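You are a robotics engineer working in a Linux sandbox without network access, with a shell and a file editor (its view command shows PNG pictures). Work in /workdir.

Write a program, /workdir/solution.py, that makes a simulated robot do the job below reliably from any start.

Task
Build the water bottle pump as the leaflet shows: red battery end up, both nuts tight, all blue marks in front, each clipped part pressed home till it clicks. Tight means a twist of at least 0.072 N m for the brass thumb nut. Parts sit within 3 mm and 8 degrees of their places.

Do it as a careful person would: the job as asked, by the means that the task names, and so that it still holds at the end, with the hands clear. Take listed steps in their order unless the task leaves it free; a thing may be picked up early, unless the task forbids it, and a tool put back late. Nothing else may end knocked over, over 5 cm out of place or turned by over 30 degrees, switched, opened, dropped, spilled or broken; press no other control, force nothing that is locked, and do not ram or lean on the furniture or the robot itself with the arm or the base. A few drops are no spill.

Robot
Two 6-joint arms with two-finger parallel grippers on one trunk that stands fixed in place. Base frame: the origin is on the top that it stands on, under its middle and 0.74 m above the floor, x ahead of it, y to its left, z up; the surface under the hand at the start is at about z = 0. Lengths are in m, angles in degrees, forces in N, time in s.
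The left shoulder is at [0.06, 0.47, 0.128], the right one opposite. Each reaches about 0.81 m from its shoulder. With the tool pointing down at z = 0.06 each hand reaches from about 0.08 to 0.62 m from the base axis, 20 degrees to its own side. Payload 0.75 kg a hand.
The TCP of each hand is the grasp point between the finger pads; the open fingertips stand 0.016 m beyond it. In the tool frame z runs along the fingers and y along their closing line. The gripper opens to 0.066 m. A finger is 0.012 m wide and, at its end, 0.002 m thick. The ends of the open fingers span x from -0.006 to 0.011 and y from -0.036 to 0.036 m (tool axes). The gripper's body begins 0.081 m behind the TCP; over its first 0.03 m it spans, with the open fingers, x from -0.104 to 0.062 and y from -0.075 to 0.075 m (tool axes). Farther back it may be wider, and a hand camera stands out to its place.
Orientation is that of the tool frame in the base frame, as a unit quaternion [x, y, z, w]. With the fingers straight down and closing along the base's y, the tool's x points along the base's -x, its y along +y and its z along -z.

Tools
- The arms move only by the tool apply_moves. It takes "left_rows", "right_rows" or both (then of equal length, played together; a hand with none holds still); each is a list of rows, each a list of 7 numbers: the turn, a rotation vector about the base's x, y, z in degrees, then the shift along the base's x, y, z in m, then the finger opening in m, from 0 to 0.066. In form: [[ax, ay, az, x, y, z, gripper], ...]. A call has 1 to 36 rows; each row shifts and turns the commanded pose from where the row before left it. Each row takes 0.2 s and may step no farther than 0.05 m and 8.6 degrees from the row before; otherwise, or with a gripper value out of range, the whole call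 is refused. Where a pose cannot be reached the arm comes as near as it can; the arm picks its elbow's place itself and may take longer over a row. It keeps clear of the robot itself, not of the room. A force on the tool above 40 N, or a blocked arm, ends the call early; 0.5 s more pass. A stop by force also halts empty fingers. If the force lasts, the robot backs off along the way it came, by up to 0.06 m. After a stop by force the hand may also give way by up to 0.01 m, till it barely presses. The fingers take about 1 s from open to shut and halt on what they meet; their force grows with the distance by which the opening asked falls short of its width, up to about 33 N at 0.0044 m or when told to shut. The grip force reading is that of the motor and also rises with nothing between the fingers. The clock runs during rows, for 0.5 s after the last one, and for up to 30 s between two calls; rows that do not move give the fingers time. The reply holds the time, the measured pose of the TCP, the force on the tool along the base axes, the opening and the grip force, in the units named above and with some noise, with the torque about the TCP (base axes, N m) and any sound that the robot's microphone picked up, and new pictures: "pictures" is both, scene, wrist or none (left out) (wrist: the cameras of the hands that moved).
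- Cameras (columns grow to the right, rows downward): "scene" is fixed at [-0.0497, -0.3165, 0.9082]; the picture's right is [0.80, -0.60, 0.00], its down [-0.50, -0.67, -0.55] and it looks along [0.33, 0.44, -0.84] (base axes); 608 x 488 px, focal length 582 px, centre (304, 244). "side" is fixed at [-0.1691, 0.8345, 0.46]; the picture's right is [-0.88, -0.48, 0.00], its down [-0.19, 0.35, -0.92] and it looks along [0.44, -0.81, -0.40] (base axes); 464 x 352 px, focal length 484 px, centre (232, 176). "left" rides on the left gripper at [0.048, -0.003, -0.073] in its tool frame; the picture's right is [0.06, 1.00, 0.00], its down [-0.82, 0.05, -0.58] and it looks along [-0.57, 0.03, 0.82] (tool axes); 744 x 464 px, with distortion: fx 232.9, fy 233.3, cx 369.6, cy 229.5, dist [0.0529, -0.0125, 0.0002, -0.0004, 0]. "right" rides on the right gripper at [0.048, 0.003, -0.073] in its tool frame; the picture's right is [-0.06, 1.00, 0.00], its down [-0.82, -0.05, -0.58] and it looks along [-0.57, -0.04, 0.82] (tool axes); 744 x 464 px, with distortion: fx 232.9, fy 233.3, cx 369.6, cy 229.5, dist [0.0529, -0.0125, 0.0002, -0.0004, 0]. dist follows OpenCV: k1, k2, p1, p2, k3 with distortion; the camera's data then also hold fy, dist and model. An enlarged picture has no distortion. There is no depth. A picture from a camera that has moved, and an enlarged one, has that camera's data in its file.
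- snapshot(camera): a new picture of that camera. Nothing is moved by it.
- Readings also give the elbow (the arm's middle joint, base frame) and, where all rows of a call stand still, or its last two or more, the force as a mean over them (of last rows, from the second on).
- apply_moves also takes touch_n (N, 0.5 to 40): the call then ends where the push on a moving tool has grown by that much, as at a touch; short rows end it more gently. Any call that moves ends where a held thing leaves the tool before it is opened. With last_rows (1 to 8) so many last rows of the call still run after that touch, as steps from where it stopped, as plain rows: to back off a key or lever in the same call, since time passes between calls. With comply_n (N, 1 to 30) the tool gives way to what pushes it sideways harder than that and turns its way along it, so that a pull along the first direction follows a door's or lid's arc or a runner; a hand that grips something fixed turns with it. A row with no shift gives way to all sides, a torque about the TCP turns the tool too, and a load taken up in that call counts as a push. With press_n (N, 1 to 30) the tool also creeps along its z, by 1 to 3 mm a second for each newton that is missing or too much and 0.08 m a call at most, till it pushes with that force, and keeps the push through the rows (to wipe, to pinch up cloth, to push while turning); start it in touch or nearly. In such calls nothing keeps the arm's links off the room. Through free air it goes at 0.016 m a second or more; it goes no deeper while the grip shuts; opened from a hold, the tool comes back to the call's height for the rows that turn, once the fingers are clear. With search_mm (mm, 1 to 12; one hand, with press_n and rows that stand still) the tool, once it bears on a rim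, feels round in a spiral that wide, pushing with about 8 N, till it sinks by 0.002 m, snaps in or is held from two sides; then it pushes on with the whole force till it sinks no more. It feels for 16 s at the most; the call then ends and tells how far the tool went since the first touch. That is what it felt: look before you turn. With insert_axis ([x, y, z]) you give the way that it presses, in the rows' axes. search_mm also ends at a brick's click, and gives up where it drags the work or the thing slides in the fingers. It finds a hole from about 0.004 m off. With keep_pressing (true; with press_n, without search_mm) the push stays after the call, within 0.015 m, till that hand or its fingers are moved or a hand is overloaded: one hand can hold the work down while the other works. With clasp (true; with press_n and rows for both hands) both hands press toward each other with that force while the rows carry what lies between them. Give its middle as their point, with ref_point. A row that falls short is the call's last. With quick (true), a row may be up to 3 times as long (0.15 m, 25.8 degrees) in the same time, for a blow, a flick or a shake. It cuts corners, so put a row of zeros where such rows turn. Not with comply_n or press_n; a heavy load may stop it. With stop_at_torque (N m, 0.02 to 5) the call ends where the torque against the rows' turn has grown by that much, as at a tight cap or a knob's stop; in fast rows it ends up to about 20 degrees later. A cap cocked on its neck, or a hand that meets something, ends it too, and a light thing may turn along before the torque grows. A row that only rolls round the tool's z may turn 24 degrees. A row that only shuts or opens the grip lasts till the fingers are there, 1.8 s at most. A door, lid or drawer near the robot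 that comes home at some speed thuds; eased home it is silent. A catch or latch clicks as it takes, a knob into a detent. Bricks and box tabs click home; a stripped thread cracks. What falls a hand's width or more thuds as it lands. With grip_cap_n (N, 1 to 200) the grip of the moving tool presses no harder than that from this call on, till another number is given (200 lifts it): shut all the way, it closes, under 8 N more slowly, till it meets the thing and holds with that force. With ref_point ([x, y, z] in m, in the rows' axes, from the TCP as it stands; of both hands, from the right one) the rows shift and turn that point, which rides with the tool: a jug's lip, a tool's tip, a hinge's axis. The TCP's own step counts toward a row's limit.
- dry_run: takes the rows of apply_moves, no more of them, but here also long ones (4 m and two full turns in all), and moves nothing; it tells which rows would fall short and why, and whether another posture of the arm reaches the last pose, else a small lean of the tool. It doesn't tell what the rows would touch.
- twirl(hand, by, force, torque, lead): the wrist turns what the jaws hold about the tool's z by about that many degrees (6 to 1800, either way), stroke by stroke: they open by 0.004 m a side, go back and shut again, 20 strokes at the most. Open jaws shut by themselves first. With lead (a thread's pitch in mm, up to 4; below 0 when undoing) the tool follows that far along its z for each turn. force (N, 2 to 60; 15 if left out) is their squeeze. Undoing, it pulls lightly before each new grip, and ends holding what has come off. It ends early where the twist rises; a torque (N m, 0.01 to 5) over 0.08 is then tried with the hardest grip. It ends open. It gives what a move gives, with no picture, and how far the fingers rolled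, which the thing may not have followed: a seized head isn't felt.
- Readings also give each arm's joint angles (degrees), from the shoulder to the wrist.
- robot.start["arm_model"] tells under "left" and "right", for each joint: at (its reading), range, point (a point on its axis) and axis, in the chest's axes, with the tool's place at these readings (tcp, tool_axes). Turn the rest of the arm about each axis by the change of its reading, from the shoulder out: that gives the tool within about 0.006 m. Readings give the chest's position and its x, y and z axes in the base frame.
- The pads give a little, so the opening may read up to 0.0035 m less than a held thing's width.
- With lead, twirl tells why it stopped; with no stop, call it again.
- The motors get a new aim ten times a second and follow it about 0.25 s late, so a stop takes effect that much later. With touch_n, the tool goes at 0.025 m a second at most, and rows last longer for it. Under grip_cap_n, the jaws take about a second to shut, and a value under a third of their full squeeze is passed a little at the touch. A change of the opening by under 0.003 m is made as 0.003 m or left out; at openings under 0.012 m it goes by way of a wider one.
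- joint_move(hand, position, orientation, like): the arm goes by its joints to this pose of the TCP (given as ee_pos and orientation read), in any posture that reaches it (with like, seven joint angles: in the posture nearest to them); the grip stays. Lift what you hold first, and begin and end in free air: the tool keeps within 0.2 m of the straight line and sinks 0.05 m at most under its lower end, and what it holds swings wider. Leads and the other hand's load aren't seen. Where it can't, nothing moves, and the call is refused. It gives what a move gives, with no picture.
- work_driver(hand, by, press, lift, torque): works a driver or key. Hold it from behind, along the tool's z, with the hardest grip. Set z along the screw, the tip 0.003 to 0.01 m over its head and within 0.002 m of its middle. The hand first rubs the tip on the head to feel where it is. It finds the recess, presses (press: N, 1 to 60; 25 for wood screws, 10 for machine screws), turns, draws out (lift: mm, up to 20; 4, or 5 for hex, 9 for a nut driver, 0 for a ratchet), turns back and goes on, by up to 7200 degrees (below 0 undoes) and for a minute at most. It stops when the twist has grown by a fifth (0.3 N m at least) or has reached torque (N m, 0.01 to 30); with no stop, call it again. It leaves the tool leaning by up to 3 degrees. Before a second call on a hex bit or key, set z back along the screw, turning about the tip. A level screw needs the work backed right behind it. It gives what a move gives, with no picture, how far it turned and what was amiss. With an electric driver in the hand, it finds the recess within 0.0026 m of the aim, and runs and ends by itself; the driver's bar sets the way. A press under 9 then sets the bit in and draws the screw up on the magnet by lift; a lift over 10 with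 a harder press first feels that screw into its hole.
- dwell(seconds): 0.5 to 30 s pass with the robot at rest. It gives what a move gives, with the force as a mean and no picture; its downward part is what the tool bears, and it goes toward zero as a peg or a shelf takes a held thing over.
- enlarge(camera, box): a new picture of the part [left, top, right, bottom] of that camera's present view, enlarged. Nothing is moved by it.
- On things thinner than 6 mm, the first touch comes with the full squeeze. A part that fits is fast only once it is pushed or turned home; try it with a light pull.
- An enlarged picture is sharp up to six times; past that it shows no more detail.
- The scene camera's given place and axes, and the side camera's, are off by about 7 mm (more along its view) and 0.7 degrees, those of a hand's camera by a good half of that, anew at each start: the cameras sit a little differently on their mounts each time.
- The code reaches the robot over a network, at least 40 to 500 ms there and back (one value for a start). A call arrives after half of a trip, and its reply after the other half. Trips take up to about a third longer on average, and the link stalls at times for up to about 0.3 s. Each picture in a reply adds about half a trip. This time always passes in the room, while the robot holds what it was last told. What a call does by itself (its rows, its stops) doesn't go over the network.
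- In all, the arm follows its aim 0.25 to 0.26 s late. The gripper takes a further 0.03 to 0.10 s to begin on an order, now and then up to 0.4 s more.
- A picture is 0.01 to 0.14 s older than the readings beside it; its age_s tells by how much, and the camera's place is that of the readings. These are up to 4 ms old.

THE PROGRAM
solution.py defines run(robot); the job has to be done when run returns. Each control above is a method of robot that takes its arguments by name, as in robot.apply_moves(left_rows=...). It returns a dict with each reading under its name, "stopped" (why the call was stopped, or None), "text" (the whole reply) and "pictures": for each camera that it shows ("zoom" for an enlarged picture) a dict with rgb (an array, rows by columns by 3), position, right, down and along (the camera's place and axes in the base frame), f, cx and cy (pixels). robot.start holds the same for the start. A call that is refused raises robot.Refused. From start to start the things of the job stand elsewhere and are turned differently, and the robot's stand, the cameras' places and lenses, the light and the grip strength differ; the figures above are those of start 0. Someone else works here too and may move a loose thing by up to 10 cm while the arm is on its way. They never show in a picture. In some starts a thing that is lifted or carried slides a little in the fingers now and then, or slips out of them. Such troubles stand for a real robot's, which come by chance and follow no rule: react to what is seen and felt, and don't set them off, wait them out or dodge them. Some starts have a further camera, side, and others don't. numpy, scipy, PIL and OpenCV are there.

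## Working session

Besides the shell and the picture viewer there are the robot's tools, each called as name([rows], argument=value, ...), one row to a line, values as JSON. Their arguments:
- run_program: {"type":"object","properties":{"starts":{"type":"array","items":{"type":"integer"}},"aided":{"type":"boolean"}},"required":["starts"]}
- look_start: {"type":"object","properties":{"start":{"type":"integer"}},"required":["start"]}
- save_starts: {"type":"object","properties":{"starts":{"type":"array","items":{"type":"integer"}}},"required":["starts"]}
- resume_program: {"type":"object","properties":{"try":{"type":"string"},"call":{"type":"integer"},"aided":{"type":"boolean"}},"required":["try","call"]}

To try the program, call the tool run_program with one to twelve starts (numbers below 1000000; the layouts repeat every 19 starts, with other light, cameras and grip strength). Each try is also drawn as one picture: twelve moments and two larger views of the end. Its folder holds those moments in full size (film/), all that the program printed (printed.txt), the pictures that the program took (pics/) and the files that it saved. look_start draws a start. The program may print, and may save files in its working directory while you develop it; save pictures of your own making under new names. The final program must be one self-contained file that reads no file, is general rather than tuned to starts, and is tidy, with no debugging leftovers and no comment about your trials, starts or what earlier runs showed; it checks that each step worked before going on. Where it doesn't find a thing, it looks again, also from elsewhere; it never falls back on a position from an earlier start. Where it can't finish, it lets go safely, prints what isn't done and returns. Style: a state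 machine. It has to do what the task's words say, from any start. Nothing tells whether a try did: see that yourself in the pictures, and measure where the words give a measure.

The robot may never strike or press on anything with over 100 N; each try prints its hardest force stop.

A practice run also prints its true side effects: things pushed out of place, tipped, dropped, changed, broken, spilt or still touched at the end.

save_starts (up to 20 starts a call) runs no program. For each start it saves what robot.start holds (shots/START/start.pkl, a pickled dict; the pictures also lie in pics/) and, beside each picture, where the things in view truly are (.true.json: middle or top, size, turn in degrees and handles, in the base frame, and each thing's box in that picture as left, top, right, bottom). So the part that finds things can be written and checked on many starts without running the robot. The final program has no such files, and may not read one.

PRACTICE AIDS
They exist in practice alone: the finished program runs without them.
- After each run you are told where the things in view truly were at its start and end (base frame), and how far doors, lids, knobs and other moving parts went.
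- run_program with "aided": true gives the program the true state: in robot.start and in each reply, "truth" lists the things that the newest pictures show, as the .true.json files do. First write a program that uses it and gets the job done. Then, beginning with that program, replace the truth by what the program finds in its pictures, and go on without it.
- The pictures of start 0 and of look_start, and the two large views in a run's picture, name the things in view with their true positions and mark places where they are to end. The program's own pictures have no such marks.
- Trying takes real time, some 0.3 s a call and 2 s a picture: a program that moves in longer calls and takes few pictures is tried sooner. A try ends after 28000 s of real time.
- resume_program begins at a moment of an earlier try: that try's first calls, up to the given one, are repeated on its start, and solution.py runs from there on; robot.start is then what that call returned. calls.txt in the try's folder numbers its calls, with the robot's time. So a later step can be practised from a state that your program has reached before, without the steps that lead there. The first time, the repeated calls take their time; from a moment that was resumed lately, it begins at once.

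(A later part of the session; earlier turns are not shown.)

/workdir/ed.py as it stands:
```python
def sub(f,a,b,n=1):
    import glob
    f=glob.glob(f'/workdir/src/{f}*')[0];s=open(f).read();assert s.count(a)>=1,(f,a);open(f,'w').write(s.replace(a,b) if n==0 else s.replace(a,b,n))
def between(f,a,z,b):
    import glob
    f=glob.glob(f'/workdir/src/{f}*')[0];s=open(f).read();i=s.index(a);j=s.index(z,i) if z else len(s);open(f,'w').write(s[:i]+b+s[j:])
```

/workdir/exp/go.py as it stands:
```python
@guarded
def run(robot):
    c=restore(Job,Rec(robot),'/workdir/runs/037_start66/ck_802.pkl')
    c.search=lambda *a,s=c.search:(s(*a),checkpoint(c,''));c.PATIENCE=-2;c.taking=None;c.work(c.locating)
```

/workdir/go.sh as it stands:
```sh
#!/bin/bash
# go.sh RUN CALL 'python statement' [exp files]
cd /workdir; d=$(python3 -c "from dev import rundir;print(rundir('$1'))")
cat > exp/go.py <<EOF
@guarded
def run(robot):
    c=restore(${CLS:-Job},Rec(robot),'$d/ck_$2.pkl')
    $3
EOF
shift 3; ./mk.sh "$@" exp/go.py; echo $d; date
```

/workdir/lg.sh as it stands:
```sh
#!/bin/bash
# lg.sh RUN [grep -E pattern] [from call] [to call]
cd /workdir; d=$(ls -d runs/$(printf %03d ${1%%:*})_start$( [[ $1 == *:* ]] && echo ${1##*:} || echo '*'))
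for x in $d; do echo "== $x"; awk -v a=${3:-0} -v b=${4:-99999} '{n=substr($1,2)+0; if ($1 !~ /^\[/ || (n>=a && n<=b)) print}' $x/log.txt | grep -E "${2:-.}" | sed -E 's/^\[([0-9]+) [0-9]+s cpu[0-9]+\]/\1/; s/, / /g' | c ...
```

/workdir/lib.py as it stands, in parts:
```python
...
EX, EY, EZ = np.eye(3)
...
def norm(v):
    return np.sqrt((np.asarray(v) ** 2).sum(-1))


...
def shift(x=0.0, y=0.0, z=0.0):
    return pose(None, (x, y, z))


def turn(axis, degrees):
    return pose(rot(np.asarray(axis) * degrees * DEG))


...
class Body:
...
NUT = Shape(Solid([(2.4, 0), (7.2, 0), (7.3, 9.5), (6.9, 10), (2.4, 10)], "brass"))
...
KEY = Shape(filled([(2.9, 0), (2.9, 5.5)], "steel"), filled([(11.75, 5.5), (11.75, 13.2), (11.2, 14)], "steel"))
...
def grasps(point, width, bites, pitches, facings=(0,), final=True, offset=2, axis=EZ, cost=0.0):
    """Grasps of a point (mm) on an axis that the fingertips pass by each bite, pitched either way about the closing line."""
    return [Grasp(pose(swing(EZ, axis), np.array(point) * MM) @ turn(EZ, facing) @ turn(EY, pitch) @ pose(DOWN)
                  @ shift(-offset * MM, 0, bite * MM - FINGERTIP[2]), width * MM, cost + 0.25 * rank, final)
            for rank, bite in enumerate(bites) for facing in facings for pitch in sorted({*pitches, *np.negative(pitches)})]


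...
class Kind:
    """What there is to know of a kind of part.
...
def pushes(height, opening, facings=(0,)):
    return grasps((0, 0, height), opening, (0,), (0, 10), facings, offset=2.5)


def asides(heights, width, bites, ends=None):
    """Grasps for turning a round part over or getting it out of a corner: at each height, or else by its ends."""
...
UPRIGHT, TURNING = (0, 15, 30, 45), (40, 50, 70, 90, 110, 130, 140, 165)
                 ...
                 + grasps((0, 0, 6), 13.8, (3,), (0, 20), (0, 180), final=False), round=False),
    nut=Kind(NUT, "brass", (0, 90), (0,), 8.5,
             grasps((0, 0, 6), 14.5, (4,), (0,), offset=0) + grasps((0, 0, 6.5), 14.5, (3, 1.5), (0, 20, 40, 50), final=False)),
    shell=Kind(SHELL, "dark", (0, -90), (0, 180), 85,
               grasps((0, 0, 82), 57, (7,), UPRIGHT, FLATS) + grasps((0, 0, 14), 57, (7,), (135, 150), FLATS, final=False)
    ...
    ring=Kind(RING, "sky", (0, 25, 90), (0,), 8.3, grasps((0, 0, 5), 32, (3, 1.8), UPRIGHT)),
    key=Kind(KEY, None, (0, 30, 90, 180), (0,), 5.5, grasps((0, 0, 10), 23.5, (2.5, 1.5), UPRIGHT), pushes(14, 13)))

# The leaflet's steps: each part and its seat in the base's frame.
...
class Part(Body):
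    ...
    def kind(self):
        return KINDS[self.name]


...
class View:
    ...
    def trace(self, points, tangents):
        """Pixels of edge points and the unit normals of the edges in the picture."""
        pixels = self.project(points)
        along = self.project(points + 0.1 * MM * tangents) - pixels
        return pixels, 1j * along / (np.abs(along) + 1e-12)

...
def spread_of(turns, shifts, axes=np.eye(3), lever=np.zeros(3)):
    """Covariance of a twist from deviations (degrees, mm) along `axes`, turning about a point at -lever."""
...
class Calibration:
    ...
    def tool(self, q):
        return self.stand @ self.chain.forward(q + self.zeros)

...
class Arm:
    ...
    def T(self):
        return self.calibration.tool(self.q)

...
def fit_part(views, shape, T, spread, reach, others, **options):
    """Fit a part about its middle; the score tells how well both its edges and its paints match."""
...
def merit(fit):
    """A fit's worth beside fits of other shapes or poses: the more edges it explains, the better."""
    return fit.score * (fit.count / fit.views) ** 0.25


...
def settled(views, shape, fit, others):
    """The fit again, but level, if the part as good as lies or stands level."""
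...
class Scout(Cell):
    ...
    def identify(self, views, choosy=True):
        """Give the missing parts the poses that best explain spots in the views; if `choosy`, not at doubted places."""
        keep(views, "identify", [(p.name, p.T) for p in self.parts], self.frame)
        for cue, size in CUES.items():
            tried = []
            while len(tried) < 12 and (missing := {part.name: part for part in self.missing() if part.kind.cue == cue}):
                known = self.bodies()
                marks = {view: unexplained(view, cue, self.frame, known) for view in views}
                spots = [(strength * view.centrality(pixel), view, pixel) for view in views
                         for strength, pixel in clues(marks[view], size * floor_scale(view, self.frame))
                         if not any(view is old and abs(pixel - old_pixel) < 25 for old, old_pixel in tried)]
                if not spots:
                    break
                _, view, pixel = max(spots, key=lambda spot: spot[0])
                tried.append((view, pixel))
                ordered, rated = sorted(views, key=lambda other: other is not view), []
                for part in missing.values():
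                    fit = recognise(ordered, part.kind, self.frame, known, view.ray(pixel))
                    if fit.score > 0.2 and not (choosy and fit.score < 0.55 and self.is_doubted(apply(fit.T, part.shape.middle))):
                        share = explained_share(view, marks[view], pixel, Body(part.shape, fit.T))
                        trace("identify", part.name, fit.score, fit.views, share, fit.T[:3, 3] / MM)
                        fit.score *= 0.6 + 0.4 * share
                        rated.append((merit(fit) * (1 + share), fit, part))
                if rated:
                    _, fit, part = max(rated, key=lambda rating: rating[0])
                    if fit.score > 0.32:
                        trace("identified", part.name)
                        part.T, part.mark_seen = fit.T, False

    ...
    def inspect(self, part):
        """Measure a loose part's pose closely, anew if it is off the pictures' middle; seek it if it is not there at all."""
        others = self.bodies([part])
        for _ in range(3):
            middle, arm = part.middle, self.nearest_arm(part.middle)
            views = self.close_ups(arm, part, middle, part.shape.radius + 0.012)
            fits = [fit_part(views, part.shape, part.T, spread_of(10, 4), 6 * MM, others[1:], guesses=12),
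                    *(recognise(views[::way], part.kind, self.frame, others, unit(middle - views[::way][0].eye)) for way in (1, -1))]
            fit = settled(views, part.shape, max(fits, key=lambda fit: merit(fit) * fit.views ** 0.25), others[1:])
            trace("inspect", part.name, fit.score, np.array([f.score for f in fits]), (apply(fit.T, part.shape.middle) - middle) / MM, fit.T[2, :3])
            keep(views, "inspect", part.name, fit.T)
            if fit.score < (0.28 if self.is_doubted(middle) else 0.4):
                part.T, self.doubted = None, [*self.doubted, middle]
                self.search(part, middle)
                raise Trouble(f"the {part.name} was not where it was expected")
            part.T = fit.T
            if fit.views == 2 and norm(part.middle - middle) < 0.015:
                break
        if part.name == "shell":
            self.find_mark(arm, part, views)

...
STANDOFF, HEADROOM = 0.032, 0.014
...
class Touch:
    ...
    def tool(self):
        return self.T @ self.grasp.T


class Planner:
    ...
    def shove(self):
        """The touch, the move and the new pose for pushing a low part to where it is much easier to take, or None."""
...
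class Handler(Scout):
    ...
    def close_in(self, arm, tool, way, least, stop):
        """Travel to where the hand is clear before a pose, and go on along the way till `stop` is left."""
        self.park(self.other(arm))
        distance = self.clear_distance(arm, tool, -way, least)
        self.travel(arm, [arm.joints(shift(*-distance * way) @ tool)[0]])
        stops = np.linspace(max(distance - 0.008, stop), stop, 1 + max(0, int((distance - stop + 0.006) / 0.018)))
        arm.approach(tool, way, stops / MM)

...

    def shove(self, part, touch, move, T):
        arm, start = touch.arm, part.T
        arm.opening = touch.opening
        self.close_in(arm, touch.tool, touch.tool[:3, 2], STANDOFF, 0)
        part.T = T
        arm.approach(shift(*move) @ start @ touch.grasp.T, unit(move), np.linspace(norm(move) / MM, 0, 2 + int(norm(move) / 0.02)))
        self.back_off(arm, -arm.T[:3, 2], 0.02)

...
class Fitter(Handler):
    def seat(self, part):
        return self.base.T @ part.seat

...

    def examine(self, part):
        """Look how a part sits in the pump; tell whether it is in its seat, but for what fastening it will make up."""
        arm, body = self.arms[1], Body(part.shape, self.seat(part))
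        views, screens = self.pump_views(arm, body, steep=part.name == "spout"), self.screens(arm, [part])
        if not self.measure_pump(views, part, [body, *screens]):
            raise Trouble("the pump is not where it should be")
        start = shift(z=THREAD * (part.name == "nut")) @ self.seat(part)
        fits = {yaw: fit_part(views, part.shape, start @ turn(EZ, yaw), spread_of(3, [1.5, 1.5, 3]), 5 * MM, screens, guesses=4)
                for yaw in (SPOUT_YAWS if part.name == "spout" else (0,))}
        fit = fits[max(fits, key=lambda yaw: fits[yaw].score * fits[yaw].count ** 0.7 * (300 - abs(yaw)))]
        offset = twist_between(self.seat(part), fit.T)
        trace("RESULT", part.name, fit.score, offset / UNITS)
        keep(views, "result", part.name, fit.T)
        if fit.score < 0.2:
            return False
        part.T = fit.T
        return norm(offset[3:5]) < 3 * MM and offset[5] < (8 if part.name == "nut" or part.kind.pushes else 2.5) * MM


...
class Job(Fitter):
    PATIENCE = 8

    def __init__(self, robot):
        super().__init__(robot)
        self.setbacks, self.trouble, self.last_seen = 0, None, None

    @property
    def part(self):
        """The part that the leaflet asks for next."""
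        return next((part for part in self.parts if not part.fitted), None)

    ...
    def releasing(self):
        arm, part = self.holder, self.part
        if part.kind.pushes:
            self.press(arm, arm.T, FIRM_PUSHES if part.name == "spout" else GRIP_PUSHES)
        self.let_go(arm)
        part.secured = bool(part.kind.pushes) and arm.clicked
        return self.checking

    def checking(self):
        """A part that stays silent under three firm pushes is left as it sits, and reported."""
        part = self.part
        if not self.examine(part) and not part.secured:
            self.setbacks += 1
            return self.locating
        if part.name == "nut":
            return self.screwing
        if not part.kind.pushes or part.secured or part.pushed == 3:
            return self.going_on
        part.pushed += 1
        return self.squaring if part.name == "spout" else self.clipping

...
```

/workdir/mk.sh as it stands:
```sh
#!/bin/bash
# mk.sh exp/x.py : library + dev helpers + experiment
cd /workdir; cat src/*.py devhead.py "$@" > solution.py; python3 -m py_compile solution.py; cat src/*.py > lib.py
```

```bash
cd /workdir && ./lg.sh 40:64 "." 860 957 | grep -v approach | tail -70
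```

```text
== runs/040_start64
863 gauge ring [1.0 1.04 0.83] 0.65 325 [0.34 -0.24 0.0 3.28 -0.03 0.58] 30.7
863 pump 0.591 399 [-0.13 0.17 0.58 -0.5 0.66 0.04] [0.0 0.0 -2.59 -0.06 0.31 -0.23]
870   sink 4.0 [0.49 -0.04 7.8] [3.9 -4.7 6.2] 
871   sink 4.0 [0.93 -0.64 7.85] [3.5 -3.9 7.6] 
872   sink 6.5 [0.81 -0.62 7.91] [2.3 -3.5 9.8] 
872 sunk ring 0 7.914
876   sink 4.0 [0.22 -0.16 7.84] [4.8 -6.8 3.8] 
877   sink 5.103 [0.39 -0.39 7.77] [3.2 -4.1 4.7] 
878   sink 6.5 [0.58 -0.74 7.79] [1.9 -4.9 8.9] 
878 sunk ring 1 7.791
884 gauge ring [1.0 0.94 0.85] 0.667 319 [0.05 1.02 -0.0 -3.92 0.11 -0.83] 30.7
884 pump 0.692 406 [0.04 0.11 0.26 0.39 -0.91 0.08] [0.0 0.0 -2.02 -0.56 0.96 0.04]
888   sink 4.0 [-0.08 0.38 8.66] [4.2 -6.8 3.8] 
889   sink 4.0 [0.28 -0.25 8.62] [1.8 -4.6 5.8] 
890   sink 6.5 [1.06 -1.1 8.78] [1.9 -4.3 8.0] 
890 sunk ring 2 8.776
894   sink 4.0 [0.48 0.34 8.73] [2.8 -4.2 4.1] 
895   sink 4.208 [0.45 0.12 8.59] [3.2 -4.5 7.8] 
896   sink 6.5 [0.99 -1.08 8.23] [1.9 -4.7 10.2] 
896 sunk ring 3 8.235
900   sink 4.0 [0.37 -0.13 8.02] [3.5 -4.3 1.8] 
901   sink 4.951 [0.81 -0.67 5.51] [2.0 -3.3 2.5] 
902   sink 4.0 [-0.0 -0.73 3.01] [2.2 -3.5 2.5] 
903   sink 4.0 [-0.1 -0.42 0.82] [2.8 -2.5 2.2] 
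904   sink 4.0 [0.17 -0.7 0.3] [2.3 -1.6 6.6] 
905   sink 6.5 [0.03 -1.47 0.24] [2.8 -4.2 10.8] 
905 sunk ring 4 0.236
905 STATE releasing ring 
907 STATE checking ring 
912 pump 0.704 414 [0.06 -0.1 -0.21 0.44 -0.31 0.11] [0.0 0.0 -1.76 -0.17 0.05 0.08]
912 RESULT ring 0.579 [0.0 -0.13 -0.01 -0.34 -1.15 0.04]
912 STATE going_on ring 
912 STATE locating key 
916 inspect key 0.686 [0.69 0.7 0.7] [-0.58 -0.21 0.85] [-0.0 0.0 1.0]
916 STATE taking key 
916 plan key 0.555 l(19,-15 t15@-61 x@-61 p15 c0.0 o7.0) l(33,7 t15@-2 x@-2 p15 c0.0 o3.0)
926 last look key 0.57 160 [0.01 0.04 0.0 0.19 0.52 -0.34]
932 gripped 22.1 23.5 33.2
934 hold key [1.0 1.02 0.87] 0.538 116 [-0.22 -0.07 -0.02 0.74 -0.07 1.18] 22.1
934 STATE carrying key 
934 plan key 0.298 held l(33,7 t16@-1 x@-2 p16 c0 o3.0)
941 gauge key [1.0 0.99 0.96] 0.503 148 [0.72 -0.28 0.19 0.73 -0.26 -1.91] 22.1
941 pump 0.627 380 [-0.01 0.13 0.57 -0.26 0.32 0.09] [0.0 0.0 -1.97 0.26 -0.26 0.11]
948   sink 4.0 [0.42 -0.26 5.56] [2.3 -5.5 1.5] 
949   sink 5.558 [0.79 -0.9 2.56] [2.5 -4.1 5.0] 
950   sink 4.0 [1.16 -1.18 2.59] [1.7 -3.9 6.3] 
951   sink 6.5 [1.16 -1.27 2.51] [0.8 -1.2 8.6] 
951 sunk key 0 2.51
951 STATE releasing key 
952   press 6 [-0.97 0.49 -0.14] [-0.2 -0.4 8.9] 
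953   press 11 [-1.31 0.27 -0.28] [0.7 -0.2 13.9] 
954   press 16 [-1.76 0.44 -0.27] [1.8 -1.3 17.5] 
955    > apply_moves {} None ["left joints allow a turn about the tool's z of: [50.0 -290.0]" 'heard: thud']
956 STATE checking key 
```

```bash
cd /workdir && python3 - <<'EOF'
from ed import *
# 1. second look with the other arm
sub('j_','''    def examine(self, part):
        """Look how a part sits in the pump; tell whether it is in its seat, but for what fastening it will make up."""
        arm, body = self.arms[1], Body(part.shape, self.seat(part))
''','''    def examine(self, arm, part):
        """Look how a part sits in the pump; tell whether it is in its seat, but for what fastening it will make up."""
        body = Body(part.shape, self.seat(part))
''')
sub('j_','''        if fit.score < 0.2:
            return False
        part.T = fit.T
        return norm(offset''','''        if fit.score < 0.27:
            return False
        part.T = fit.T
        return norm(offset''')
sub('k_','''        part = self.part
        if not self.examine(part) and not part.secured:
            self.setbacks += 1
            return self.locating
''','''        part, (left, right) = self.part, self.arms
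        if not (self.examine(right, part) or part.secured or self.examine(left, part)):
            return self.locating
''')
sub('k_','''        part.secured = bool(part.kind.pushes) and arm.clicked
        return self.checking
''','''        part.secured = bool(part.kind.pushes) and arm.clicked
        self.setbacks += 0.5
        return self.checking
''')
sub('k_','PATIENCE = 8','PATIENCE = 16')
sub('g_','''                        fit.score *= 0.6 + 0.4 * share
''','''                        fit.score *= 0.6 + 0.4 * share if cue or share > 0.1 else 0
''')
# 2. lying nut, upside-down key
sub('c_t','''    nut=Kind(NUT, "brass", (0, 90), (0,), 8.5,
             grasps((0, 0, 6), 14.5, (4,), (0,), offset=0) + grasps((0, 0, 6.5), 14.5, (3, 1.5), (0, 20, 40, 50), final=False)),
''','''    nut=Kind(NUT, "brass", (0, 90), (0, 90), 8.5,
             grasps((0, 0, 6), 14.5, (4,), (0,), offset=0) + grasps((0, 0, 6.5), 14.5, (3, 1.5), (0, 20, 40, 50), final=False)
             + asides((5,), 14.5, (3, 1.5))),
''')
sub('c_t','''    key=Kind(KEY, None, (0, 30, 90, 180), (0,), 5.5, grasps((0, 0, 10), 23.5, (2.5, 1.5), UPRIGHT), pushes(14, 13)))
''','''    key=Kind(KEY, None, (0, 30, 90, 180), (0, 90), 5.5,
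             grasps((0, 0, 10), 23.5, (2.5, 1.5), UPRIGHT) + asides((10,), 23.5, (3,)), pushes(14, 13)))
''')
sub('i_','''        arm.opening = touch.opening
        self.close_in(arm, touch.tool, touch.tool[:3, 2], STANDOFF, 0)
''','''        arm.opening = touch.opening if np.ptp(part.shape.hull[:, 0]) > 0.02 else 0.0
        self.close_in(arm, touch.tool, touch.tool[:3, 2], STANDOFF, 0)
''')
EOF
sed -n 1,60p dev.py; cat t20.py | head -40
```

```text
import pickle,glob,os,json,sys
import numpy as np, cv2
from PIL import Image
from lib import *
np.set_printoptions(precision=2,suppress=True,linewidth=200)
def rundir(k):
    if os.path.isdir(str(k)): return k
    if k in (None,'last'): return sorted(glob.glob('/workdir/runs/*'),key=os.path.getmtime)[-1]
    k=str(k)
    if ':' in k:
        a,b=k.split(':'); return sorted(glob.glob(f'/workdir/runs/{int(a):03d}_start{b}'))[0]
    return sorted(glob.glob(f'/workdir/runs/{int(k):03d}_*'))[0]
def load(k=None):
    d=rundir(k); out=[]
    with open(d+'/rec.pkl','rb') as f:
        while True:
            try: out.append(pickle.load(f))
            except EOFError: break
    return out
def chains(s=None):
    s=s or pickle.load(open('/workdir/shots/1/start.pkl','rb'))
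    return {h:Chain(s['arm_model'][h],np.array(s['chest position'])) for h in ('left','right')}
def rd(r,h='left'): return pose(Rotation.from_quat(r[h+'_orientation']).as_matrix(),r[h+'_ee_pos'])
def loadp(k=None):
    """records with lazily loaded pictures: p['file']"""
    d=rundir(k);R=load(k)
    import collections
    G=collections.defaultdict(dict)
    for f in glob.glob(d+'/pics/*.png'):
        n,c=os.path.basename(f)[:-4].split('_',1);G[int(n)][c]=f
    ns=iter(sorted(G))
    for n,kw,r in R:
        if r['pictures']:
            g=G[next(ns,None)]
            for c,p in r['pictures'].items(): p['file']=g.get(c)
    return R
def pic(p):
    return dict(p,rgb=np.array(Image.open(p['file']).convert('RGB')))
def draw(view,bodies,others=(),crop=True,size=460,col=(255,255,0),pad=25):
    E=visible_edges(view,bodies,others,most=3000)
    px=view.project(E[0]);px=px[view.shows(E[0])] if len(px) else px;H,W=view.clear.shape
    l,t,r,b=0,0,W,H
    if crop and len(px):
        l,r=int(max(0,px.real.min()-pad)),int(min(W,px.real.max()+pad));t,b=int(max(0,px.imag.min()-pad)),int(min(H,px.imag.max()+pad))
    s=size/max(r-l,b-t)
    im=(255*(view.rgb[t:b,l:r]/255.)**0.7).astype(np.uint8)
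    im=cv2.resize(im,None,fx=s,fy=s,interpolation=cv2.INTER_CUBIC if s>1 else cv2.INTER_AREA)
    for p in px:
        x,y=int((p.real+.5-l)*s),int((p.imag+.5-t)*s)
        if 0<=x<im.shape[1] and 0<=y<im.shape[0]: im[y:y+1+(size>500),x:x+2]=col
    return im
def tile(ims,out,cols=4):
    w=max(i.shape[1] for i in ims);rows=[ims[i:i+cols] for i in range(0,len(ims),cols)]
    hs=[max(i.shape[0] for i in r) for r in rows]
    W=np.zeros((sum(hs),w*min(cols,len(ims)),3),np.uint8);y=0
    for r,h in zip(rows,hs):
        for k,i in enumerate(r): W[y:y+i.shape[0],k*w:k*w+i.shape[1]]=i
        y+=h
    Image.fromarray(W).save(out)
def undist(p):
from dev import *
for f,S in (('nuts',NUT),('rings',RING)):
  flip=shift(*S.middle)@turn(EX,180)@shift(*-S.middle)
  for k in pickle.load(open(f'v/{f}.pkl','rb')):
    views=[asview(v) for v in k['views']];T=k['tag'][2]
    a,b=[fit_part(views,S,X,spread_of(2,1),0,[]) for X in (T,T@flip)]
    if a.score>.3: print('%s@%d %s %.2f/%.2f'%(k['run'][9:],k['call'],'L' if T[2,2]<.5 else '',a.score,b.score),end='; ')
  print()
```

```bash
cd /workdir && grep -H " shove " runs/*/log.txt | cut -c1-150
```

```text
runs/026_start20/log.txt:[662 1399s cpu59] shove shell 0.818 [-9.42, -72.39, 0.0] l(47,13 t45@-90 x@76 p85 c0 o7.0)
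runs/026_start20/log.txt:[679 1440s cpu62] shove shell 0.77 [-10.54, -60.08, 0.0] l(47,11 t45@-90 x@76 p83 c0 o7.0)
runs/026_start26/log.txt:[561 1039s cpu57] shove shell 1.171 [-8.21, -108.69, 0.0] l(47,17 t30@-90 x@102 p97 c0 o7.0)
runs/026_start29/log.txt:[555 1133s cpu59] shove shell 0.72 [33.59, 15.51, 0.0] r(35,-10 t45@-0 x@-97 p107 c0 o7.0)
runs/032_start31/log.txt:[611 1237s cpu61] shove shell 0.513 [-36.98, -1.3, 0.0] r(50,-13 t0@-24 x@-0 p90 c0 o7.0)
runs/032_start31/log.txt:[620 1255s cpu64] shove shell 0.513 [-36.98, -1.3, 0.0] r(50,-13 t0@-93 x@-0 p90 c0 o7.0)
runs/032_start34/log.txt:[721 1287s cpu99] shove spout 0.936 [8.79, 84.54, 0.0] l(43,9 t15@150 x@-139 p86 c0 o6.5)
runs/032_start35/log.txt:[665 1298s cpu68] shove shell 1.251 [-23.85, -106.36, 0.0] l(47,15 t30@-90 x@124 p96 c0 o7.0)
runs/032_start36/log.txt:[592 1135s cpu53] shove shell 2.021 [11.33, 35.22, 0.0] r(42,-5 t45@90 x@-51 p66 c0 o7.0)
runs/032_start36/log.txt:[612 1184s cpu59] shove shell 1.493 [0.17, 25.0, 0.0] r(46,-3 t45@90 x@51 p83 c0 o7.0)
runs/032_start36/log.txt:[632 1231s cpu65] shove shell 1.333 [-5.54, 24.38, 0.0] r(48,1 t45@90 x@-14 p93 c0 o7.0)
runs/032_start37/log.txt:[629 1341s cpu57] shove shell 1.05 [-33.81, -15.04, 0.0] l(52,5 t15@-60 x@40 p84 c0 o6.5)
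runs/032_start42/log.txt:[611 1146s cpu56] shove shell 1.02 [15.32, 33.68, 0.0] r(41,0 t45@90 x@-31 p95 c0 o7.0)
runs/032_start46/log.txt:[675 1208s cpu62] shove shell 0.916 [-7.79, -96.69, 0.0] l(43,16 t30@-90 x@-163 p92 c0 o7.0)
runs/033_start39/log.txt:[681 1272s cpu98] shove shell 0.977 [-10.83, -76.23, 0.0] 0.0 l(46,11 t45@-90 x@76 p96 c0 o7.0)
runs/033_start45/log.txt:[556 1085s cpu92] shove shell 1.367 [-6.75, -100.77, 0.0] 0.0 l(46,18 t30@-90 x@102 p83 c0 o7.0)
runs/033_start48/log.txt:[679 1279s cpu117] shove shell 0.656 [26.28, 12.26, 0.0] 0.0 r(35,-11 t45@-0 x@-130 p107 c0 o7.0)
runs/033_start54/log.txt:[661 1322s cpu104] shove shell 1.383 [-24.86, -110.23, 0.0] 0.0 l(48,16 t30@-120 x@60 p99 c0 o7.0)
runs/033_start54/log.txt:[678 1366s cpu111] shove shell 0.84 [-45.21, 27.67, 0.0] -28.924 r(47,-8 t45@120 x@-10 p128 c0 o7.0)
runs/033_start56/log.txt:[599 1114s cpu88] shove shell 0.942 [-26.36, -12.08, 0.0] 8.843 l(52,6 t30@-60 x@39 p79 c0 o7.0)
runs/037_start55/log.txt:[591 1106s cpu85] shove shell 1.231 [-53.25, -71.31, 0.0] 53.151 l(46,10 t45@-120 x@33 p95 c0 o7.0)
runs/037_start61/log.txt:[617 1162s cpu94] shove shell 1.043 [16.22, 37.66, 0.0] 0.0 r(43,0 t45@90 x@-149 p86 c0 o7.0)
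runs/037_start65/log.txt:[623 1162s cpu93] shove shell 1.121 [-8.91, -100.61, 0.0] 0.0 l(44,16 t30@-120 x@83 p78 c0 o7.0)
runs/037_start69/log.txt:[698 1529s cpu99] shove shell 0.542 [-28.99, -0.77, 0.0] -11.854 r(51,-17 t0@-98 x@-0 p90 c0 o7.0)
runs/037_start73/log.txt:[674 1290s cpu107] shove shell 1.705 [16.54, 75.2, 0.0] 0.0 r(43,0 t45@90 x@-104 p81 c0 o7.0)
runs/037_start75/log.txt:[609 1142s cpu84] shove shell 0.964 [-8.63, -40.08, 0.0] 0.0 l(47,7 t45@-90 x@76 p94 c0 o7.0)
runs/040_start64/log.txt:[598 1099s cpu72] shove shell 1.366 [-6.36, -100.8, 0.0] 0.0 l(45,19 t30@-90 x@102 p97 c0 o7.0)
runs/040_start67/log.txt:[629 1262s cpu73] shove shell 0.646 [25.92, 13.01, 0.0] 0.0 r(35,-7 t45@-0 x@-130 p108 c0 o7.0)
runs/040_start72/log.txt:[686 1226s cpu125] shove spout 1.043 [9.83, 88.46, 0.0] 0.0 l(43,9 t15@150 x@-139 p85 c0 o7.0)
runs/040_start74/log.txt:[520 1063s cpu81] shove nut 0.771 [-16.41, -37.57, 0.0] -134.324 l(26,3 t15@-90 x@39 p76 c0 o7.0)
runs/040_start74/log.txt:[549 1135s cpu88] shove nut 0.787 [-15.86, -37.81, 0.0] -134.324 r(26,3 t15@-90 x@39 p76 c0 o7.0)
runs/040_start80/log.txt:[612 1280s cpu73] shove shell 1.031 [16.92, 37.35, 0.0] 0.0 r(40,0 t45@90 x@-149 p94 c0 o7.0)
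```

```bash
cd /workdir && python3 - <<'EOF'
from ed import *
sub('i_','''        arm.opening = touch.opening if np.ptp(part.shape.hull[:, 0]) > 0.02 else 0.0
''','''        arm.opening = touch.opening if part.shape.radius > 0.015 else 0.0
''')
sub('i_','''    def shove(self, part, touch, move, T):
''','''    def shove(self, part, touch, move, T):
        """Push a part over the board with the fingertips, which are shut if it could get between them."""
''')
sub('g_','''            fit = settled(views, part.shape, max(fits, key=lambda fit: merit(fit) * fit.views ** 0.25), others[1:])
''','''            fit = settled(views, part.shape, max(fits, key=lambda fit: merit(fit) * fit.views ** 0.25), others[1:])
            if part.kind.round and abs(fit.T[2, 2]) < 0.5:
                end_for_end = fit.T @ shift(*part.shape.middle) @ turn(EX, 180) @ shift(*-part.shape.middle)
                fit = max(fit, fit_part(views, part.shape, end_for_end, spread_of([0.02, 0.02, 2], 1), 0, others[1:]), key=merit)
''')
EOF
./go.sh 40:74 520 "Job.going_on=lambda s:None; c.work(c.taking)"
```

```text
/workdir/runs/040_start74
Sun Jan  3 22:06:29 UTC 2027
```

resume_program(try="040_start74", call=520)

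```text
start 74: the program ran to its end; ended at 1431 s after 167 calls; force stops 0; side effects: none; picture: runs/041_start74/film.png
truly, at the start (base frame, m): red valve middle [0.446, 0.244, 0.017], turned -175.0 degrees; blue battery middle [0.298, 0.159, 0.042], turned -98.0 degrees; white spacer middle [0.31, 0.2, 0.043], turned -90.0 degrees; white spacer middle [0.31, 0.26, 0.043], turned -90.0 degrees; green circuit board middle [0.395, 0.2, 0.027], turned -90.0 degrees; blue lamp ring middle [0.352, -0.251, 0.013], turned 2.0 degrees; pump head middle [0.364, 0.333, 0.02], turned 57.0 degrees; pump motor middle [0.247, 0.32, 0.021], turned 52.0 degrees; brass thumb nut middle [0.24, -0.065, 0.014], turned -90.0 degrees; brass thumb nut middle [0.24, -0.12, 0.014], turned -90.0 degrees; black pump shell middle [0.448, 0.023, 0.038], turned -126.0 degrees; grey pump lid middle [0.319, -0.087, 0.022], turned 31.0 degrees; silver key middle [0.314, -0.191, 0.017], turned 34.0 degrees; steel spout middle [0.435, -0.09, 0.016], turned -151.0 degrees; pump base middle [0.345, 0.035, 0.067], turned -90.0 degrees; pump parts board middle [0.325, 0.035, 0.026], turned -90.0 degrees
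truly, at the end (base frame, m): red valve middle [0.346, 0.045, 0.057], turned 96.0 degrees; blue battery middle [0.345, 0.018, 0.082], turned -121.0 degrees; white spacer middle [0.344, 0.0, 0.083], turned 128.0 degrees; white spacer middle [0.346, 0.068, 0.082], turned -142.0 degrees; green circuit board middle [0.345, 0.033, 0.121], turned -92.0 degrees; blue lamp ring middle [0.352, -0.251, 0.013], turned 2.0 degrees; pump head middle [0.345, 0.045, 0.066], turned 121.0 degrees; pump motor middle [0.345, 0.045, 0.092], turned -6.0 degrees; brass thumb nut middle [0.346, 0.068, 0.123], turned 13.0 degrees; brass thumb nut middle [0.24, -0.12, 0.014], turned -90.0 degrees; black pump shell middle [0.448, 0.023, 0.038], turned -126.0 degrees; grey pump lid middle [0.319, -0.087, 0.022], turned 31.0 degrees; silver key middle [0.314, -0.191, 0.017], turned 34.0 degrees; steel spout middle [0.436, -0.091, 0.015], turned -151.0 degrees; pump base middle [0.345, 0.034, 0.067], turned -92.0 degrees; pump parts board middle [0.325, 0.035, 0.026], turned -90.0 degrees
Not finished (stopped in row 21 (left hand): the held thing left the tool; the commanded pose is now the measured one). Not fitted: nut, nut, shell, lid, spout, ring, key
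```

```bash
cd /workdir; ./lg.sh 41:74 "STATE|RESULT|TROUBLE|sunk|plan|shove|inspect|hold|gauge|stroke|heard|gripped"
```

```text
== runs/041_start74
520 STATE taking nut 
520 plan nut 4.105 l(25,0 t0@-114 x@66 p90 c0.0 o7.0) l(24,11 t0@-30 x@60 p90 c0.0 o7.0) l(25,12 t50@-120 x@60 p40 c0.0 o7.0) l(25,12 t40@-120 x@-120 p40 c0.0 o7.0) l(24,
528 gripped 12.8 14.5 33.1
530 hold nut [1.0 0.93 0.83] 0.778 57 [0.01 -0.38 -0.01 -0.15 0.08 -0.41] 12.8
530 STATE carrying nut 
530 plan nut 4.052 held l(24,11 t0@58 x@60 p90 c0 o7.0) l(25,12 t50@-120 x@60 p40 c0.0 o7.0) l(25,12 t40@-120 x@-120 p40 c0.0 o7.0) l(24,12 t0@0 x@-120 p0 c0.0 o7.0) l(35
533 hold nut [1.0 0.94 0.82] 0.788 55 [0.0 -0.09 -0.03 0.07 0.0 -0.14] 12.6
541 STATE locating nut 
545 inspect nut 0.681 [0.69 0.67 0.67] [0.61 -1.63 -0.09] [0.99 -0.13 -0.0]
545 STATE taking nut 
545 plan nut 3.537 l(25,13 t41@-129 x@-114 p50 c0.25 o4.5) l(25,12 t50@-120 x@60 p50 c0.25 o7.0) l(24,12 t0@0 x@-120 p0 c0.0 o7.0) l(35,8 t0@0 x@-179 p0 c0.0 o3.0)
553 gripped 12.6 14.5 33.1
555 hold nut [1.0 0.98 0.46] 0.732 58 [0.14 0.11 -0.06 0.53 0.07 -0.16] 12.6
555 STATE carrying nut 
555 plan nut 2.335 held l(25,12 t50@-120 x@60 p50 c0 o7.0) l(24,12 t0@0 x@-120 p0 c0.0 o7.0) l(35,8 t0@0 x@-179 p0 c0.0 o3.0)
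556 TROUBLE stopped in row 21 (left hand): the held thing left the tool; the commanded pose is now the measured one
556 STATE recovering nut 
558 STATE locating nut 
565 inspect nut 0.544 [0.58 0.58 0.51] [-0.02 -0.6 -1.41] [-1.0 -0.0 0.0]
565 STATE taking nut 
565 plan nut 4.082 l(20,13 t42@-15 x@15 p50 c0.25 o4.5) l(24,0 t50@-45 x@135 p50 c0.25 o7.0) l(24,-0 t0@0 x@-120 p0 c0.0 o7.0) l(35,8 t0@0 x@-179 p0 c0.0 o3.0)
579 gripped 12.9 14.5 32.9
581 hold nut [1.0 0.96 0.54] 0.766 58 [0.46 -0.09 -0.15 0.04 -0.01 0.12] 12.9
581 STATE carrying nut 
581 plan nut 2.561 held l(24,0 t50@-44 x@135 p50 c0 o4.5) l(24,-0 t0@0 x@-120 p0 c0.0 o7.0) l(35,8 t0@0 x@-179 p0 c0.0 o3.0)
590 hold nut [1.0 0.96 0.83] 0.807 57 [0.34 -0.07 -0.1 -0.01 -0.05 0.01] 12.9
598 STATE locating nut 
603 inspect nut 0.718 [0.72 0.71 0.72] [-0.9 -1.73 -0.26] [0.0 -0.0 1.0]
603 STATE taking nut 
603 plan nut 0.938 l(24,-1 t0@-7 x@-0 p0 c0.0 o4.5) l(35,8 t0@0 x@-179 p0 c0.0 o3.0)
612 gripped 12.8 14.5 33.3
614 hold nut [1.0 1.01 0.92] 0.653 72 [0.09 0.09 -0.0 0.96 0.04 -0.89] 12.8
614 STATE carrying nut 
614 plan nut 0.641 held l(34,8 t0@-76 x@1 p0 c0 o3.0)
622 gauge nut [1.0 0.91 0.81] 0.552 62 [-0.1 0.33 -0.0 -0.04 -0.43 -0.23] 12.8
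631 sunk nut 0 4.343
631 STATE releasing nut 
633 STATE checking nut 
639 RESULT nut 0.529 [0.84 0.42 -0.01 1.05 0.67 4.35]
639 STATE screwing nut 
649   stroke 167.362 [-0.05 0.64 -0.99] [-1.5 2.4 2.5] [-0.07 -0.12 0.08] 13.3 
653   stroke 167.326 [0.82 0.55 -2.08] [1.1 -0.5 4.7] [0.01 -0.14 0.05] 12.9 
658   stroke 167.455 [0.59 0.03 -2.88] [-0.7 1.5 0.4] [-0.08 -0.02 0.09] 12.6 
662   stroke 167.014 [0.61 -0.05 -2.18] [-1.7 2.0 -1.0] [-0.07 -0.04 0.03] 13.4 
666   stroke 167.064 [0.81 -0.28 -2.57] [0.8 -2.1 0.6] [0.13 0.14 0.07] 12.6 
670   stroke 167.216 [0.25 0.24 -1.79] [-1.5 2.9 1.8] [-0.02 0.0 0.1] 13.4 
685   stroke -0.881 [0.7 -0.09 -1.77] [1.0 -1.2 2.4] [0.02 -0.06 0.28] 12.6 
687 STATE <lambda> nut 
```

```bash
cd /workdir && cat > exp/flip.py <<'EOF'
_insp = Job.inspect
def _flipped(self, part):
    _insp(self, part)
    if abs(part.T[2, 2]) < 0.5:
        part.T = part.T @ shift(*part.shape.middle) @ turn(EX, 180) @ shift(*-part.shape.middle)
Job.inspect = _flipped
Job.PATIENCE = 5
EOF
./go.sh 40:74 520 "Job.going_on=lambda s:None; c.setbacks=0; c.work(c.locating)" exp/flip.py
```

```text
/workdir/runs/040_start74
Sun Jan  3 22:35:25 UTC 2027
```

resume_program(try="040_start74", call=520)

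```text
start 74: the program ran to its end; ended at 1352 s after 132 calls; force stops 0; side effects: none; picture: runs/042_start74/film.png
truly, at the start (base frame, m): red valve middle [0.446, 0.244, 0.017], turned -175.0 degrees; blue battery middle [0.298, 0.159, 0.042], turned -98.0 degrees; white spacer middle [0.31, 0.2, 0.043], turned -90.0 degrees; white spacer middle [0.31, 0.26, 0.043], turned -90.0 degrees; green circuit board middle [0.395, 0.2, 0.027], turned -90.0 degrees; blue lamp ring middle [0.352, -0.251, 0.013], turned 2.0 degrees; pump head middle [0.364, 0.333, 0.02], turned 57.0 degrees; pump motor middle [0.247, 0.32, 0.021], turned 52.0 degrees; brass thumb nut middle [0.24, -0.065, 0.014], turned -90.0 degrees; brass thumb nut middle [0.24, -0.12, 0.014], turned -90.0 degrees; black pump shell middle [0.448, 0.023, 0.038], turned -126.0 degrees; grey pump lid middle [0.319, -0.087, 0.022], turned 31.0 degrees; silver key middle [0.314, -0.191, 0.017], turned 34.0 degrees; steel spout middle [0.435, -0.09, 0.016], turned -151.0 degrees; pump base middle [0.345, 0.035, 0.067], turned -90.0 degrees; pump parts board middle [0.325, 0.035, 0.026], turned -90.0 degrees
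truly, at the end (base frame, m): blue battery middle [0.345, 0.02, 0.082], turned -116.0 degrees; white spacer middle [0.344, 0.001, 0.082], turned 130.0 degrees; white spacer middle [0.346, 0.069, 0.082], turned -139.0 degrees; green circuit board middle [0.345, 0.035, 0.121], turned -93.0 degrees; blue lamp ring middle [0.352, -0.251, 0.013], turned 2.0 degrees; pump head middle [0.345, 0.046, 0.066], turned 121.0 degrees; pump motor middle [0.345, 0.046, 0.092], turned -5.0 degrees; brass thumb nut middle [0.346, 0.069, 0.123], turned 91.0 degrees; brass thumb nut middle [0.24, -0.12, 0.014], turned -90.0 degrees; black pump shell middle [0.448, 0.023, 0.038], turned -126.0 degrees; grey pump lid middle [0.319, -0.087, 0.022], turned 31.0 degrees; silver key middle [0.314, -0.191, 0.017], turned 34.0 degrees; steel spout middle [0.436, -0.091, 0.015], turned -151.0 degrees; pump base middle [0.345, 0.035, 0.067], turned -92.0 degrees; pump parts board middle [0.325, 0.035, 0.026], turned -90.0 degrees; bottle pump leaflet middle [0.615, -0.03, 0.133], turned -90.0 degrees
Not finished (None). Not fitted: nut, nut, shell, lid, spout, ring, key
```

```bash
cd /workdir; W=140 ./lg.sh 42:74 "STATE|RESULT|TROUBLE|sunk|inspect|hold|gauge|stroke|heard"
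```

```text
== runs/042_start74
520 STATE locating nut 
524 inspect nut 0.785 [0.77 0.78 0.78] [-0.15 0.08 0.39] [-1.0 0.0 -0.0]
524 STATE taking nut 
534 hold nut [1.0 0.89 0.83] 0.527 58 [-0.01 0.9 -0.01 -0.46 0.03 -0.34] 12.6
534 STATE carrying nut 
537 hold nut [1.0 0.96 1.01] 0.636 56 [-0.01 -3.12 0.0 0.98 0.04 -1.35] 12.6
544 STATE locating nut 
548 inspect nut 0.73 [0.62 0.73 0.7] [1.51 0.98 -2.38] [-0.99 0.15 -0.0]
548 STATE taking nut 
558 hold nut [1.0 0.97 0.7] 0.597 59 [-0.48 0.86 0.13 0.23 0.25 0.1] 12.6
558 STATE carrying nut 
561 hold nut [1.0 1.03 0.55] 0.58 61 [-0.41 0.01 0.12 -0.11 0.09 0.29] 12.6
568 STATE locating nut 
572 inspect nut 0.63 [0.62 0.63 0.64] [1.17 1.09 0.01] [-0.0 -0.0 1.0]
572 STATE taking nut 
583 hold nut [1.0 0.81 0.99] 0.548 73 [0.15 -3.63 -0.0 0.05 0.01 -0.58] 12.6
583 STATE carrying nut 
591 gauge nut [1.0 0.97 0.83] 0.601 74 [-0.01 -0.04 -0.0 -0.21 0.05 -0.0] 12.6
598 sunk nut 0 4.845
598 STATE releasing nut 
600 STATE checking nut 
605 RESULT nut 0.563 [0.58 0.62 -0.01 -0.37 0.01 4.51]
605 STATE screwing nut 
614   stroke 167.003 [-0.11 -0.15 -0.12] [1.0 -1.7 9.1] [-0.14 0.07 0.06] 13.4 
618   stroke 167.331 [-0.02 0.22 -1.75] [-0.8 2.8 5.5] [-0.07 0.01 0.08] 12.6 
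622   stroke 167.127 [0.18 -0.61 -2.34] [3.3 -3.0 6.9] [-0.04 0.12 0.11] 13.4 
626   stroke 166.951 [-0.35 -0.8 -2.56] [1.8 -1.7 0.1] [0.04 0.0 0.06] 12.6 
630   stroke 167.331 [0.08 -0.61 -2.14] [-2.1 1.7 -0.5] [0.02 0.0 0.04] 13.4 
634   stroke 166.77 [0.11 -0.9 -2.14] [0.5 -1.4 0.8] [0.01 0.04 0.06] 12.6 
650   stroke 12.99 [-0.14 0.25 -2.26] [0.4 -0.9 1.7] [0.06 0.16 0.33] 12.6 
652 STATE <lambda> nut 
```

```bash
cd /workdir && python3 - <<'EOF'
from ed import *
between('g_','''            if part.kind.round and abs(fit.T[2, 2]) < 0.5:''','''            trace("inspect"''','')
EOF
./go.sh 40:58 325 "Job.going_on=lambda s:None; c.work(c.checking)"
```

```text
/workdir/runs/040_start58
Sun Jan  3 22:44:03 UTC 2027
```

resume_program(try="040_start58", call=325)

```text
start 58: the program ran to its end; ended at 684 s after 10 calls; force stops 0; side effects: none; picture: runs/043_start58/film.png
truly, at the start (base frame, m): red valve middle [0.258, 0.033, 0.017], turned 173.0 degrees; blue battery middle [0.3, 0.205, 0.042], turned 109.0 degrees; white spacer middle [0.31, 0.25, 0.043], turned -90.0 degrees; white spacer middle [0.31, 0.31, 0.043], turned -90.0 degrees; green circuit board middle [0.395, 0.25, 0.027], turned -90.0 degrees; blue lamp ring middle [0.354, -0.236, 0.009], turned 103.0 degrees; pump head middle [0.203, 0.235, 0.02], turned -34.0 degrees; pump motor middle [0.422, 0.345, 0.021], turned -33.0 degrees; brass thumb nut middle [0.269, -0.051, 0.014], turned 146.0 degrees; brass thumb nut middle [0.256, -0.093, 0.014], turned -54.0 degrees; black pump shell middle [0.453, 0.046, 0.038], turned 82.0 degrees; grey pump lid middle [0.32, -0.05, 0.022], turned -90.0 degrees; silver key middle [0.279, -0.147, 0.017], turned -37.0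 degrees; steel spout middle [0.465, -0.122, 0.013], turned -98.0 degrees; pump base middle [0.345, 0.085, 0.067], turned -90.0 degrees; pump parts board middle [0.325, 0.085, 0.026], turned -90.0 degrees
truly, at the end (base frame, m): red valve middle [0.345, 0.096, 0.057], turned -79.0 degrees; blue battery middle [0.345, 0.069, 0.082], turned 77.0 degrees; white spacer middle [0.31, 0.25, 0.043], turned -90.0 degrees; white spacer middle [0.346, 0.119, 0.083], turned 28.0 degrees; green circuit board middle [0.395, 0.25, 0.027], turned -90.0 degrees; blue lamp ring middle [0.354, -0.236, 0.009], turned 103.0 degrees; pump head middle [0.345, 0.096, 0.066], turned 116.0 degrees; pump motor middle [0.345, 0.096, 0.092], turned 81.0 degrees; brass thumb nut middle [0.269, -0.051, 0.014], turned 146.0 degrees; brass thumb nut middle [0.256, -0.093, 0.014], turned -54.0 degrees; black pump shell middle [0.453, 0.046, 0.038], turned 82.0 degrees; grey pump lid middle [0.32, -0.05, 0.022], turned -90.0 degrees; silver key middle [0.279, -0.147, 0.017], turned -37.0 degrees; steel spout middle [0.465, -0.122, 0.013], turned -98.0 degrees; pump base middle [0.345, 0.085, 0.067], turned -90.0 degrees; pump parts board middle [0.325, 0.085, 0.026], turned -90.0 degrees
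Not finished (None). Not fitted: spacer, spacer, circuit, nut, nut, shell, lid, spout, ring, key
```

```bash
cd /workdir; W=140 ./lg.sh 43:58; cat src/a_geom.py
```

```text
== runs/043_start58
325 STATE checking spacer 
330 pump 0.507 880 [-0.01 -0.05 0.12 -0.49 0.9 -0.92] [0.0 0.0 0.04 0.2 -1.15 -0.13]
330 RESULT spacer 0.544 [1.97 1.15 -0.01 2.56 -3.46 1.92]
335 pump 0.682 805 [0.01 0.03 0.16 0.6 -0.03 0.8] [0.0 0.0 0.16 -0.3 -0.25 -0.92]
335 RESULT spacer 0.788 [-0.08 0.08 -0.32 0.74 -0.04 -0.72]
335 STATE <lambda> spacer 
import itertools
from dataclasses import dataclass, replace
from functools import lru_cache

import cv2
import numpy as np
from scipy.spatial import ConvexHull
from scipy.spatial.transform import Rotation

MM = 0.001
DEG = np.pi / 180
EX, EY, EZ = np.eye(3)


# ---------------------------------------------------------------------------
# Geometry: poses are 4 x 4 matrices, twists are [turn, shift]
# ---------------------------------------------------------------------------

def norm(v):
    return np.sqrt((np.asarray(v) ** 2).sum(-1))


def unit(v):
    return v / np.maximum(norm(v), 1e-12)[..., None]


def rot(vector):
    return cv2.Rodrigues(np.asarray(vector, float))[0]


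def rotvec(matrix):
    return Rotation.from_matrix(matrix[..., :3, :3]).as_rotvec()


def pose(R=None, p=(0, 0, 0)):
    T = np.eye(4)
    if R is not None:
        T[:3, :3] = R
    T[:3, 3] = p
    return T


def shift(x=0.0, y=0.0, z=0.0):
    return pose(None, (x, y, z))


def turn(axis, degrees):
    return pose(rot(np.asarray(axis) * degrees * DEG))


def inv(T):
    return np.linalg.inv(T)


def apply(T, points):
    return np.asarray(points) @ T[:3, :3].T + T[:3, 3]


def nudged(T, twist):
    """T turned about its own origin and shifted, both along the outer axes."""
    return pose(rot(twist[:3]) @ T[:3, :3], T[:3, 3] + twist[3:])


def twist_between(A, B):
    return np.r_[rotvec(B[:3, :3] @ A[:3, :3].T), B[:3, 3] - A[:3, 3]]


def swing(a, b):
    """The shortest rotation that takes direction a to direction b."""
    axis = np.cross(a, b)
    if norm(axis) < 1e-9:
        return np.eye(3) if a @ b > 0 else rot(np.pi * unit(np.cross(a, EX + 0.3 * EY)))
    return rot(unit(axis) * np.arctan2(norm(axis), a @ b))


def angle(a, b):
    return np.arctan2(norm(np.cross(a, b)), np.dot(a, b))


def ball(middle, radius):
    """Points on a sphere."""
    return middle + radius * unit(np.array([way for way in itertools.product((-1.0, 0.0, 1.0), repeat=3) if any(way)]))


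def level_grid(xs, ys, step):
    return np.array([(x, y, 0) for y in np.arange(*ys, step) for x in np.arange(*xs, step)])


def wrap(a):
    return (a + np.pi) % (2 * np.pi) - np.pi


class Chain:
    """Kinematics of one arm: waist, shoulder, elbow and a three-axis wrist."""

    JOINTS = [0, 1, 3, 4, 5, 6]

    def __init__(self, model, chest):
        at = np.array(model["at"])[self.JOINTS] * DEG
        points = np.array(model["point"])[self.JOINTS] + chest
        axes = np.array(model["axis"])[self.JOINTS]
        self.shoulder, elbow, wrist = points[1], points[2], points[4]
        tcp = np.array(model["tcp"]) + chest
        self.upper, self.fore, self.hand = norm(elbow - self.shoulder), norm(wrist - elbow), norm(tcp - wrist)
        self.signs = np.sign([axes[0, 2], 1, 1, axes[3] @ (wrist - elbow), 1, axes[5] @ (tcp - wrist)])
        self.limits = np.sort(np.array(model["range"])[self.JOINTS] * DEG * self.signs[:, None], axis=1)
        rise = elbow - self.shoulder
        self.crook = np.arctan2(rise @ np.cross(axes[1], EZ), rise[2]) - at[1]

    def from_reading(self, angles):
        return np.array(angles)[self.JOINTS] * DEG * self.signs

    def to_reading(self, q):
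        return np.insert(q * self.signs / DEG, 2, 0.0).tolist()

    def links(self, q):
        """The tool's pose, and a point on and the direction of each joint's axis."""
        R1 = rot(EZ * q[0])
        R3 = R1 @ rot(EY * (q[1] + q[2]))
        R4 = R3 @ rot(EZ * q[3])
        R6 = R4 @ rot(EY * q[4]) @ rot(EZ * q[5])
        elbow = self.shoulder + self.upper * (R1 @ rot(EY * (q[1] + self.crook)))[:, 2]
        wrist = elbow + self.fore * R3[:, 2]
        points = np.array([self.shoulder, self.shoulder, elbow, wrist, wrist, wrist])
        axes = np.array([EZ, R1[:, 1], R1[:, 1], R3[:, 2], R4[:, 1], R6[:, 2]])
        return pose(R6, wrist + self.hand * R6[:, 2]), points, axes

    def forward(self, q):
        return self.links(q)[0]

    def jacobian(self, q):
        T, points, axes = self.links(q)
        return np.vstack([axes.T, np.cross(axes, T[:3, 3] - points).T])

    def inverse(self, T):
        """Joint angles for one tool pose or many; out of reach, the arm is stretched."""
        R = T[..., :3, :3]
        w = T[..., :3, 3] - self.hand * R[..., 2] - self.shoulder
        reach = norm(w)
        q0 = np.arctan2(w[..., 1], w[..., 0])
        cosine = (reach ** 2 - self.upper ** 2 - self.fore ** 2) / (2 * self.upper * self.fore)
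        bend = np.arccos(np.clip(cosine, -1, 1))
        lean = (np.arccos(w[..., 2] / reach)
                - np.arctan2(self.fore * np.sin(bend), self.upper + self.fore * np.cos(bend)))
        forearm = Rotation.from_euler("ZY", np.stack([q0, lean + bend], -1).reshape(-1, 2)).as_matrix()
        W = np.swapaxes(forearm.reshape(R.shape), -1, -2) @ R
        return np.stack([q0, lean - self.crook, bend + self.crook, np.arctan2(W[..., 1, 2], W[..., 0, 2]),
                         np.arccos(np.clip(W[..., 2, 2], -1, 1)), np.arctan2(W[..., 2, 1], -W[..., 2, 0])], -1)

    def room(self, q):
        """How far (rad) the joints are from their limits and from a stretched elbow or wrist."""
        room = np.minimum(q - self.limits[:, 0], self.limits[:, 1] - q).min(-1)
        return np.minimum(room, np.minimum(q[..., 2] - self.crook, q[..., 4]) - 10 * DEG)
```

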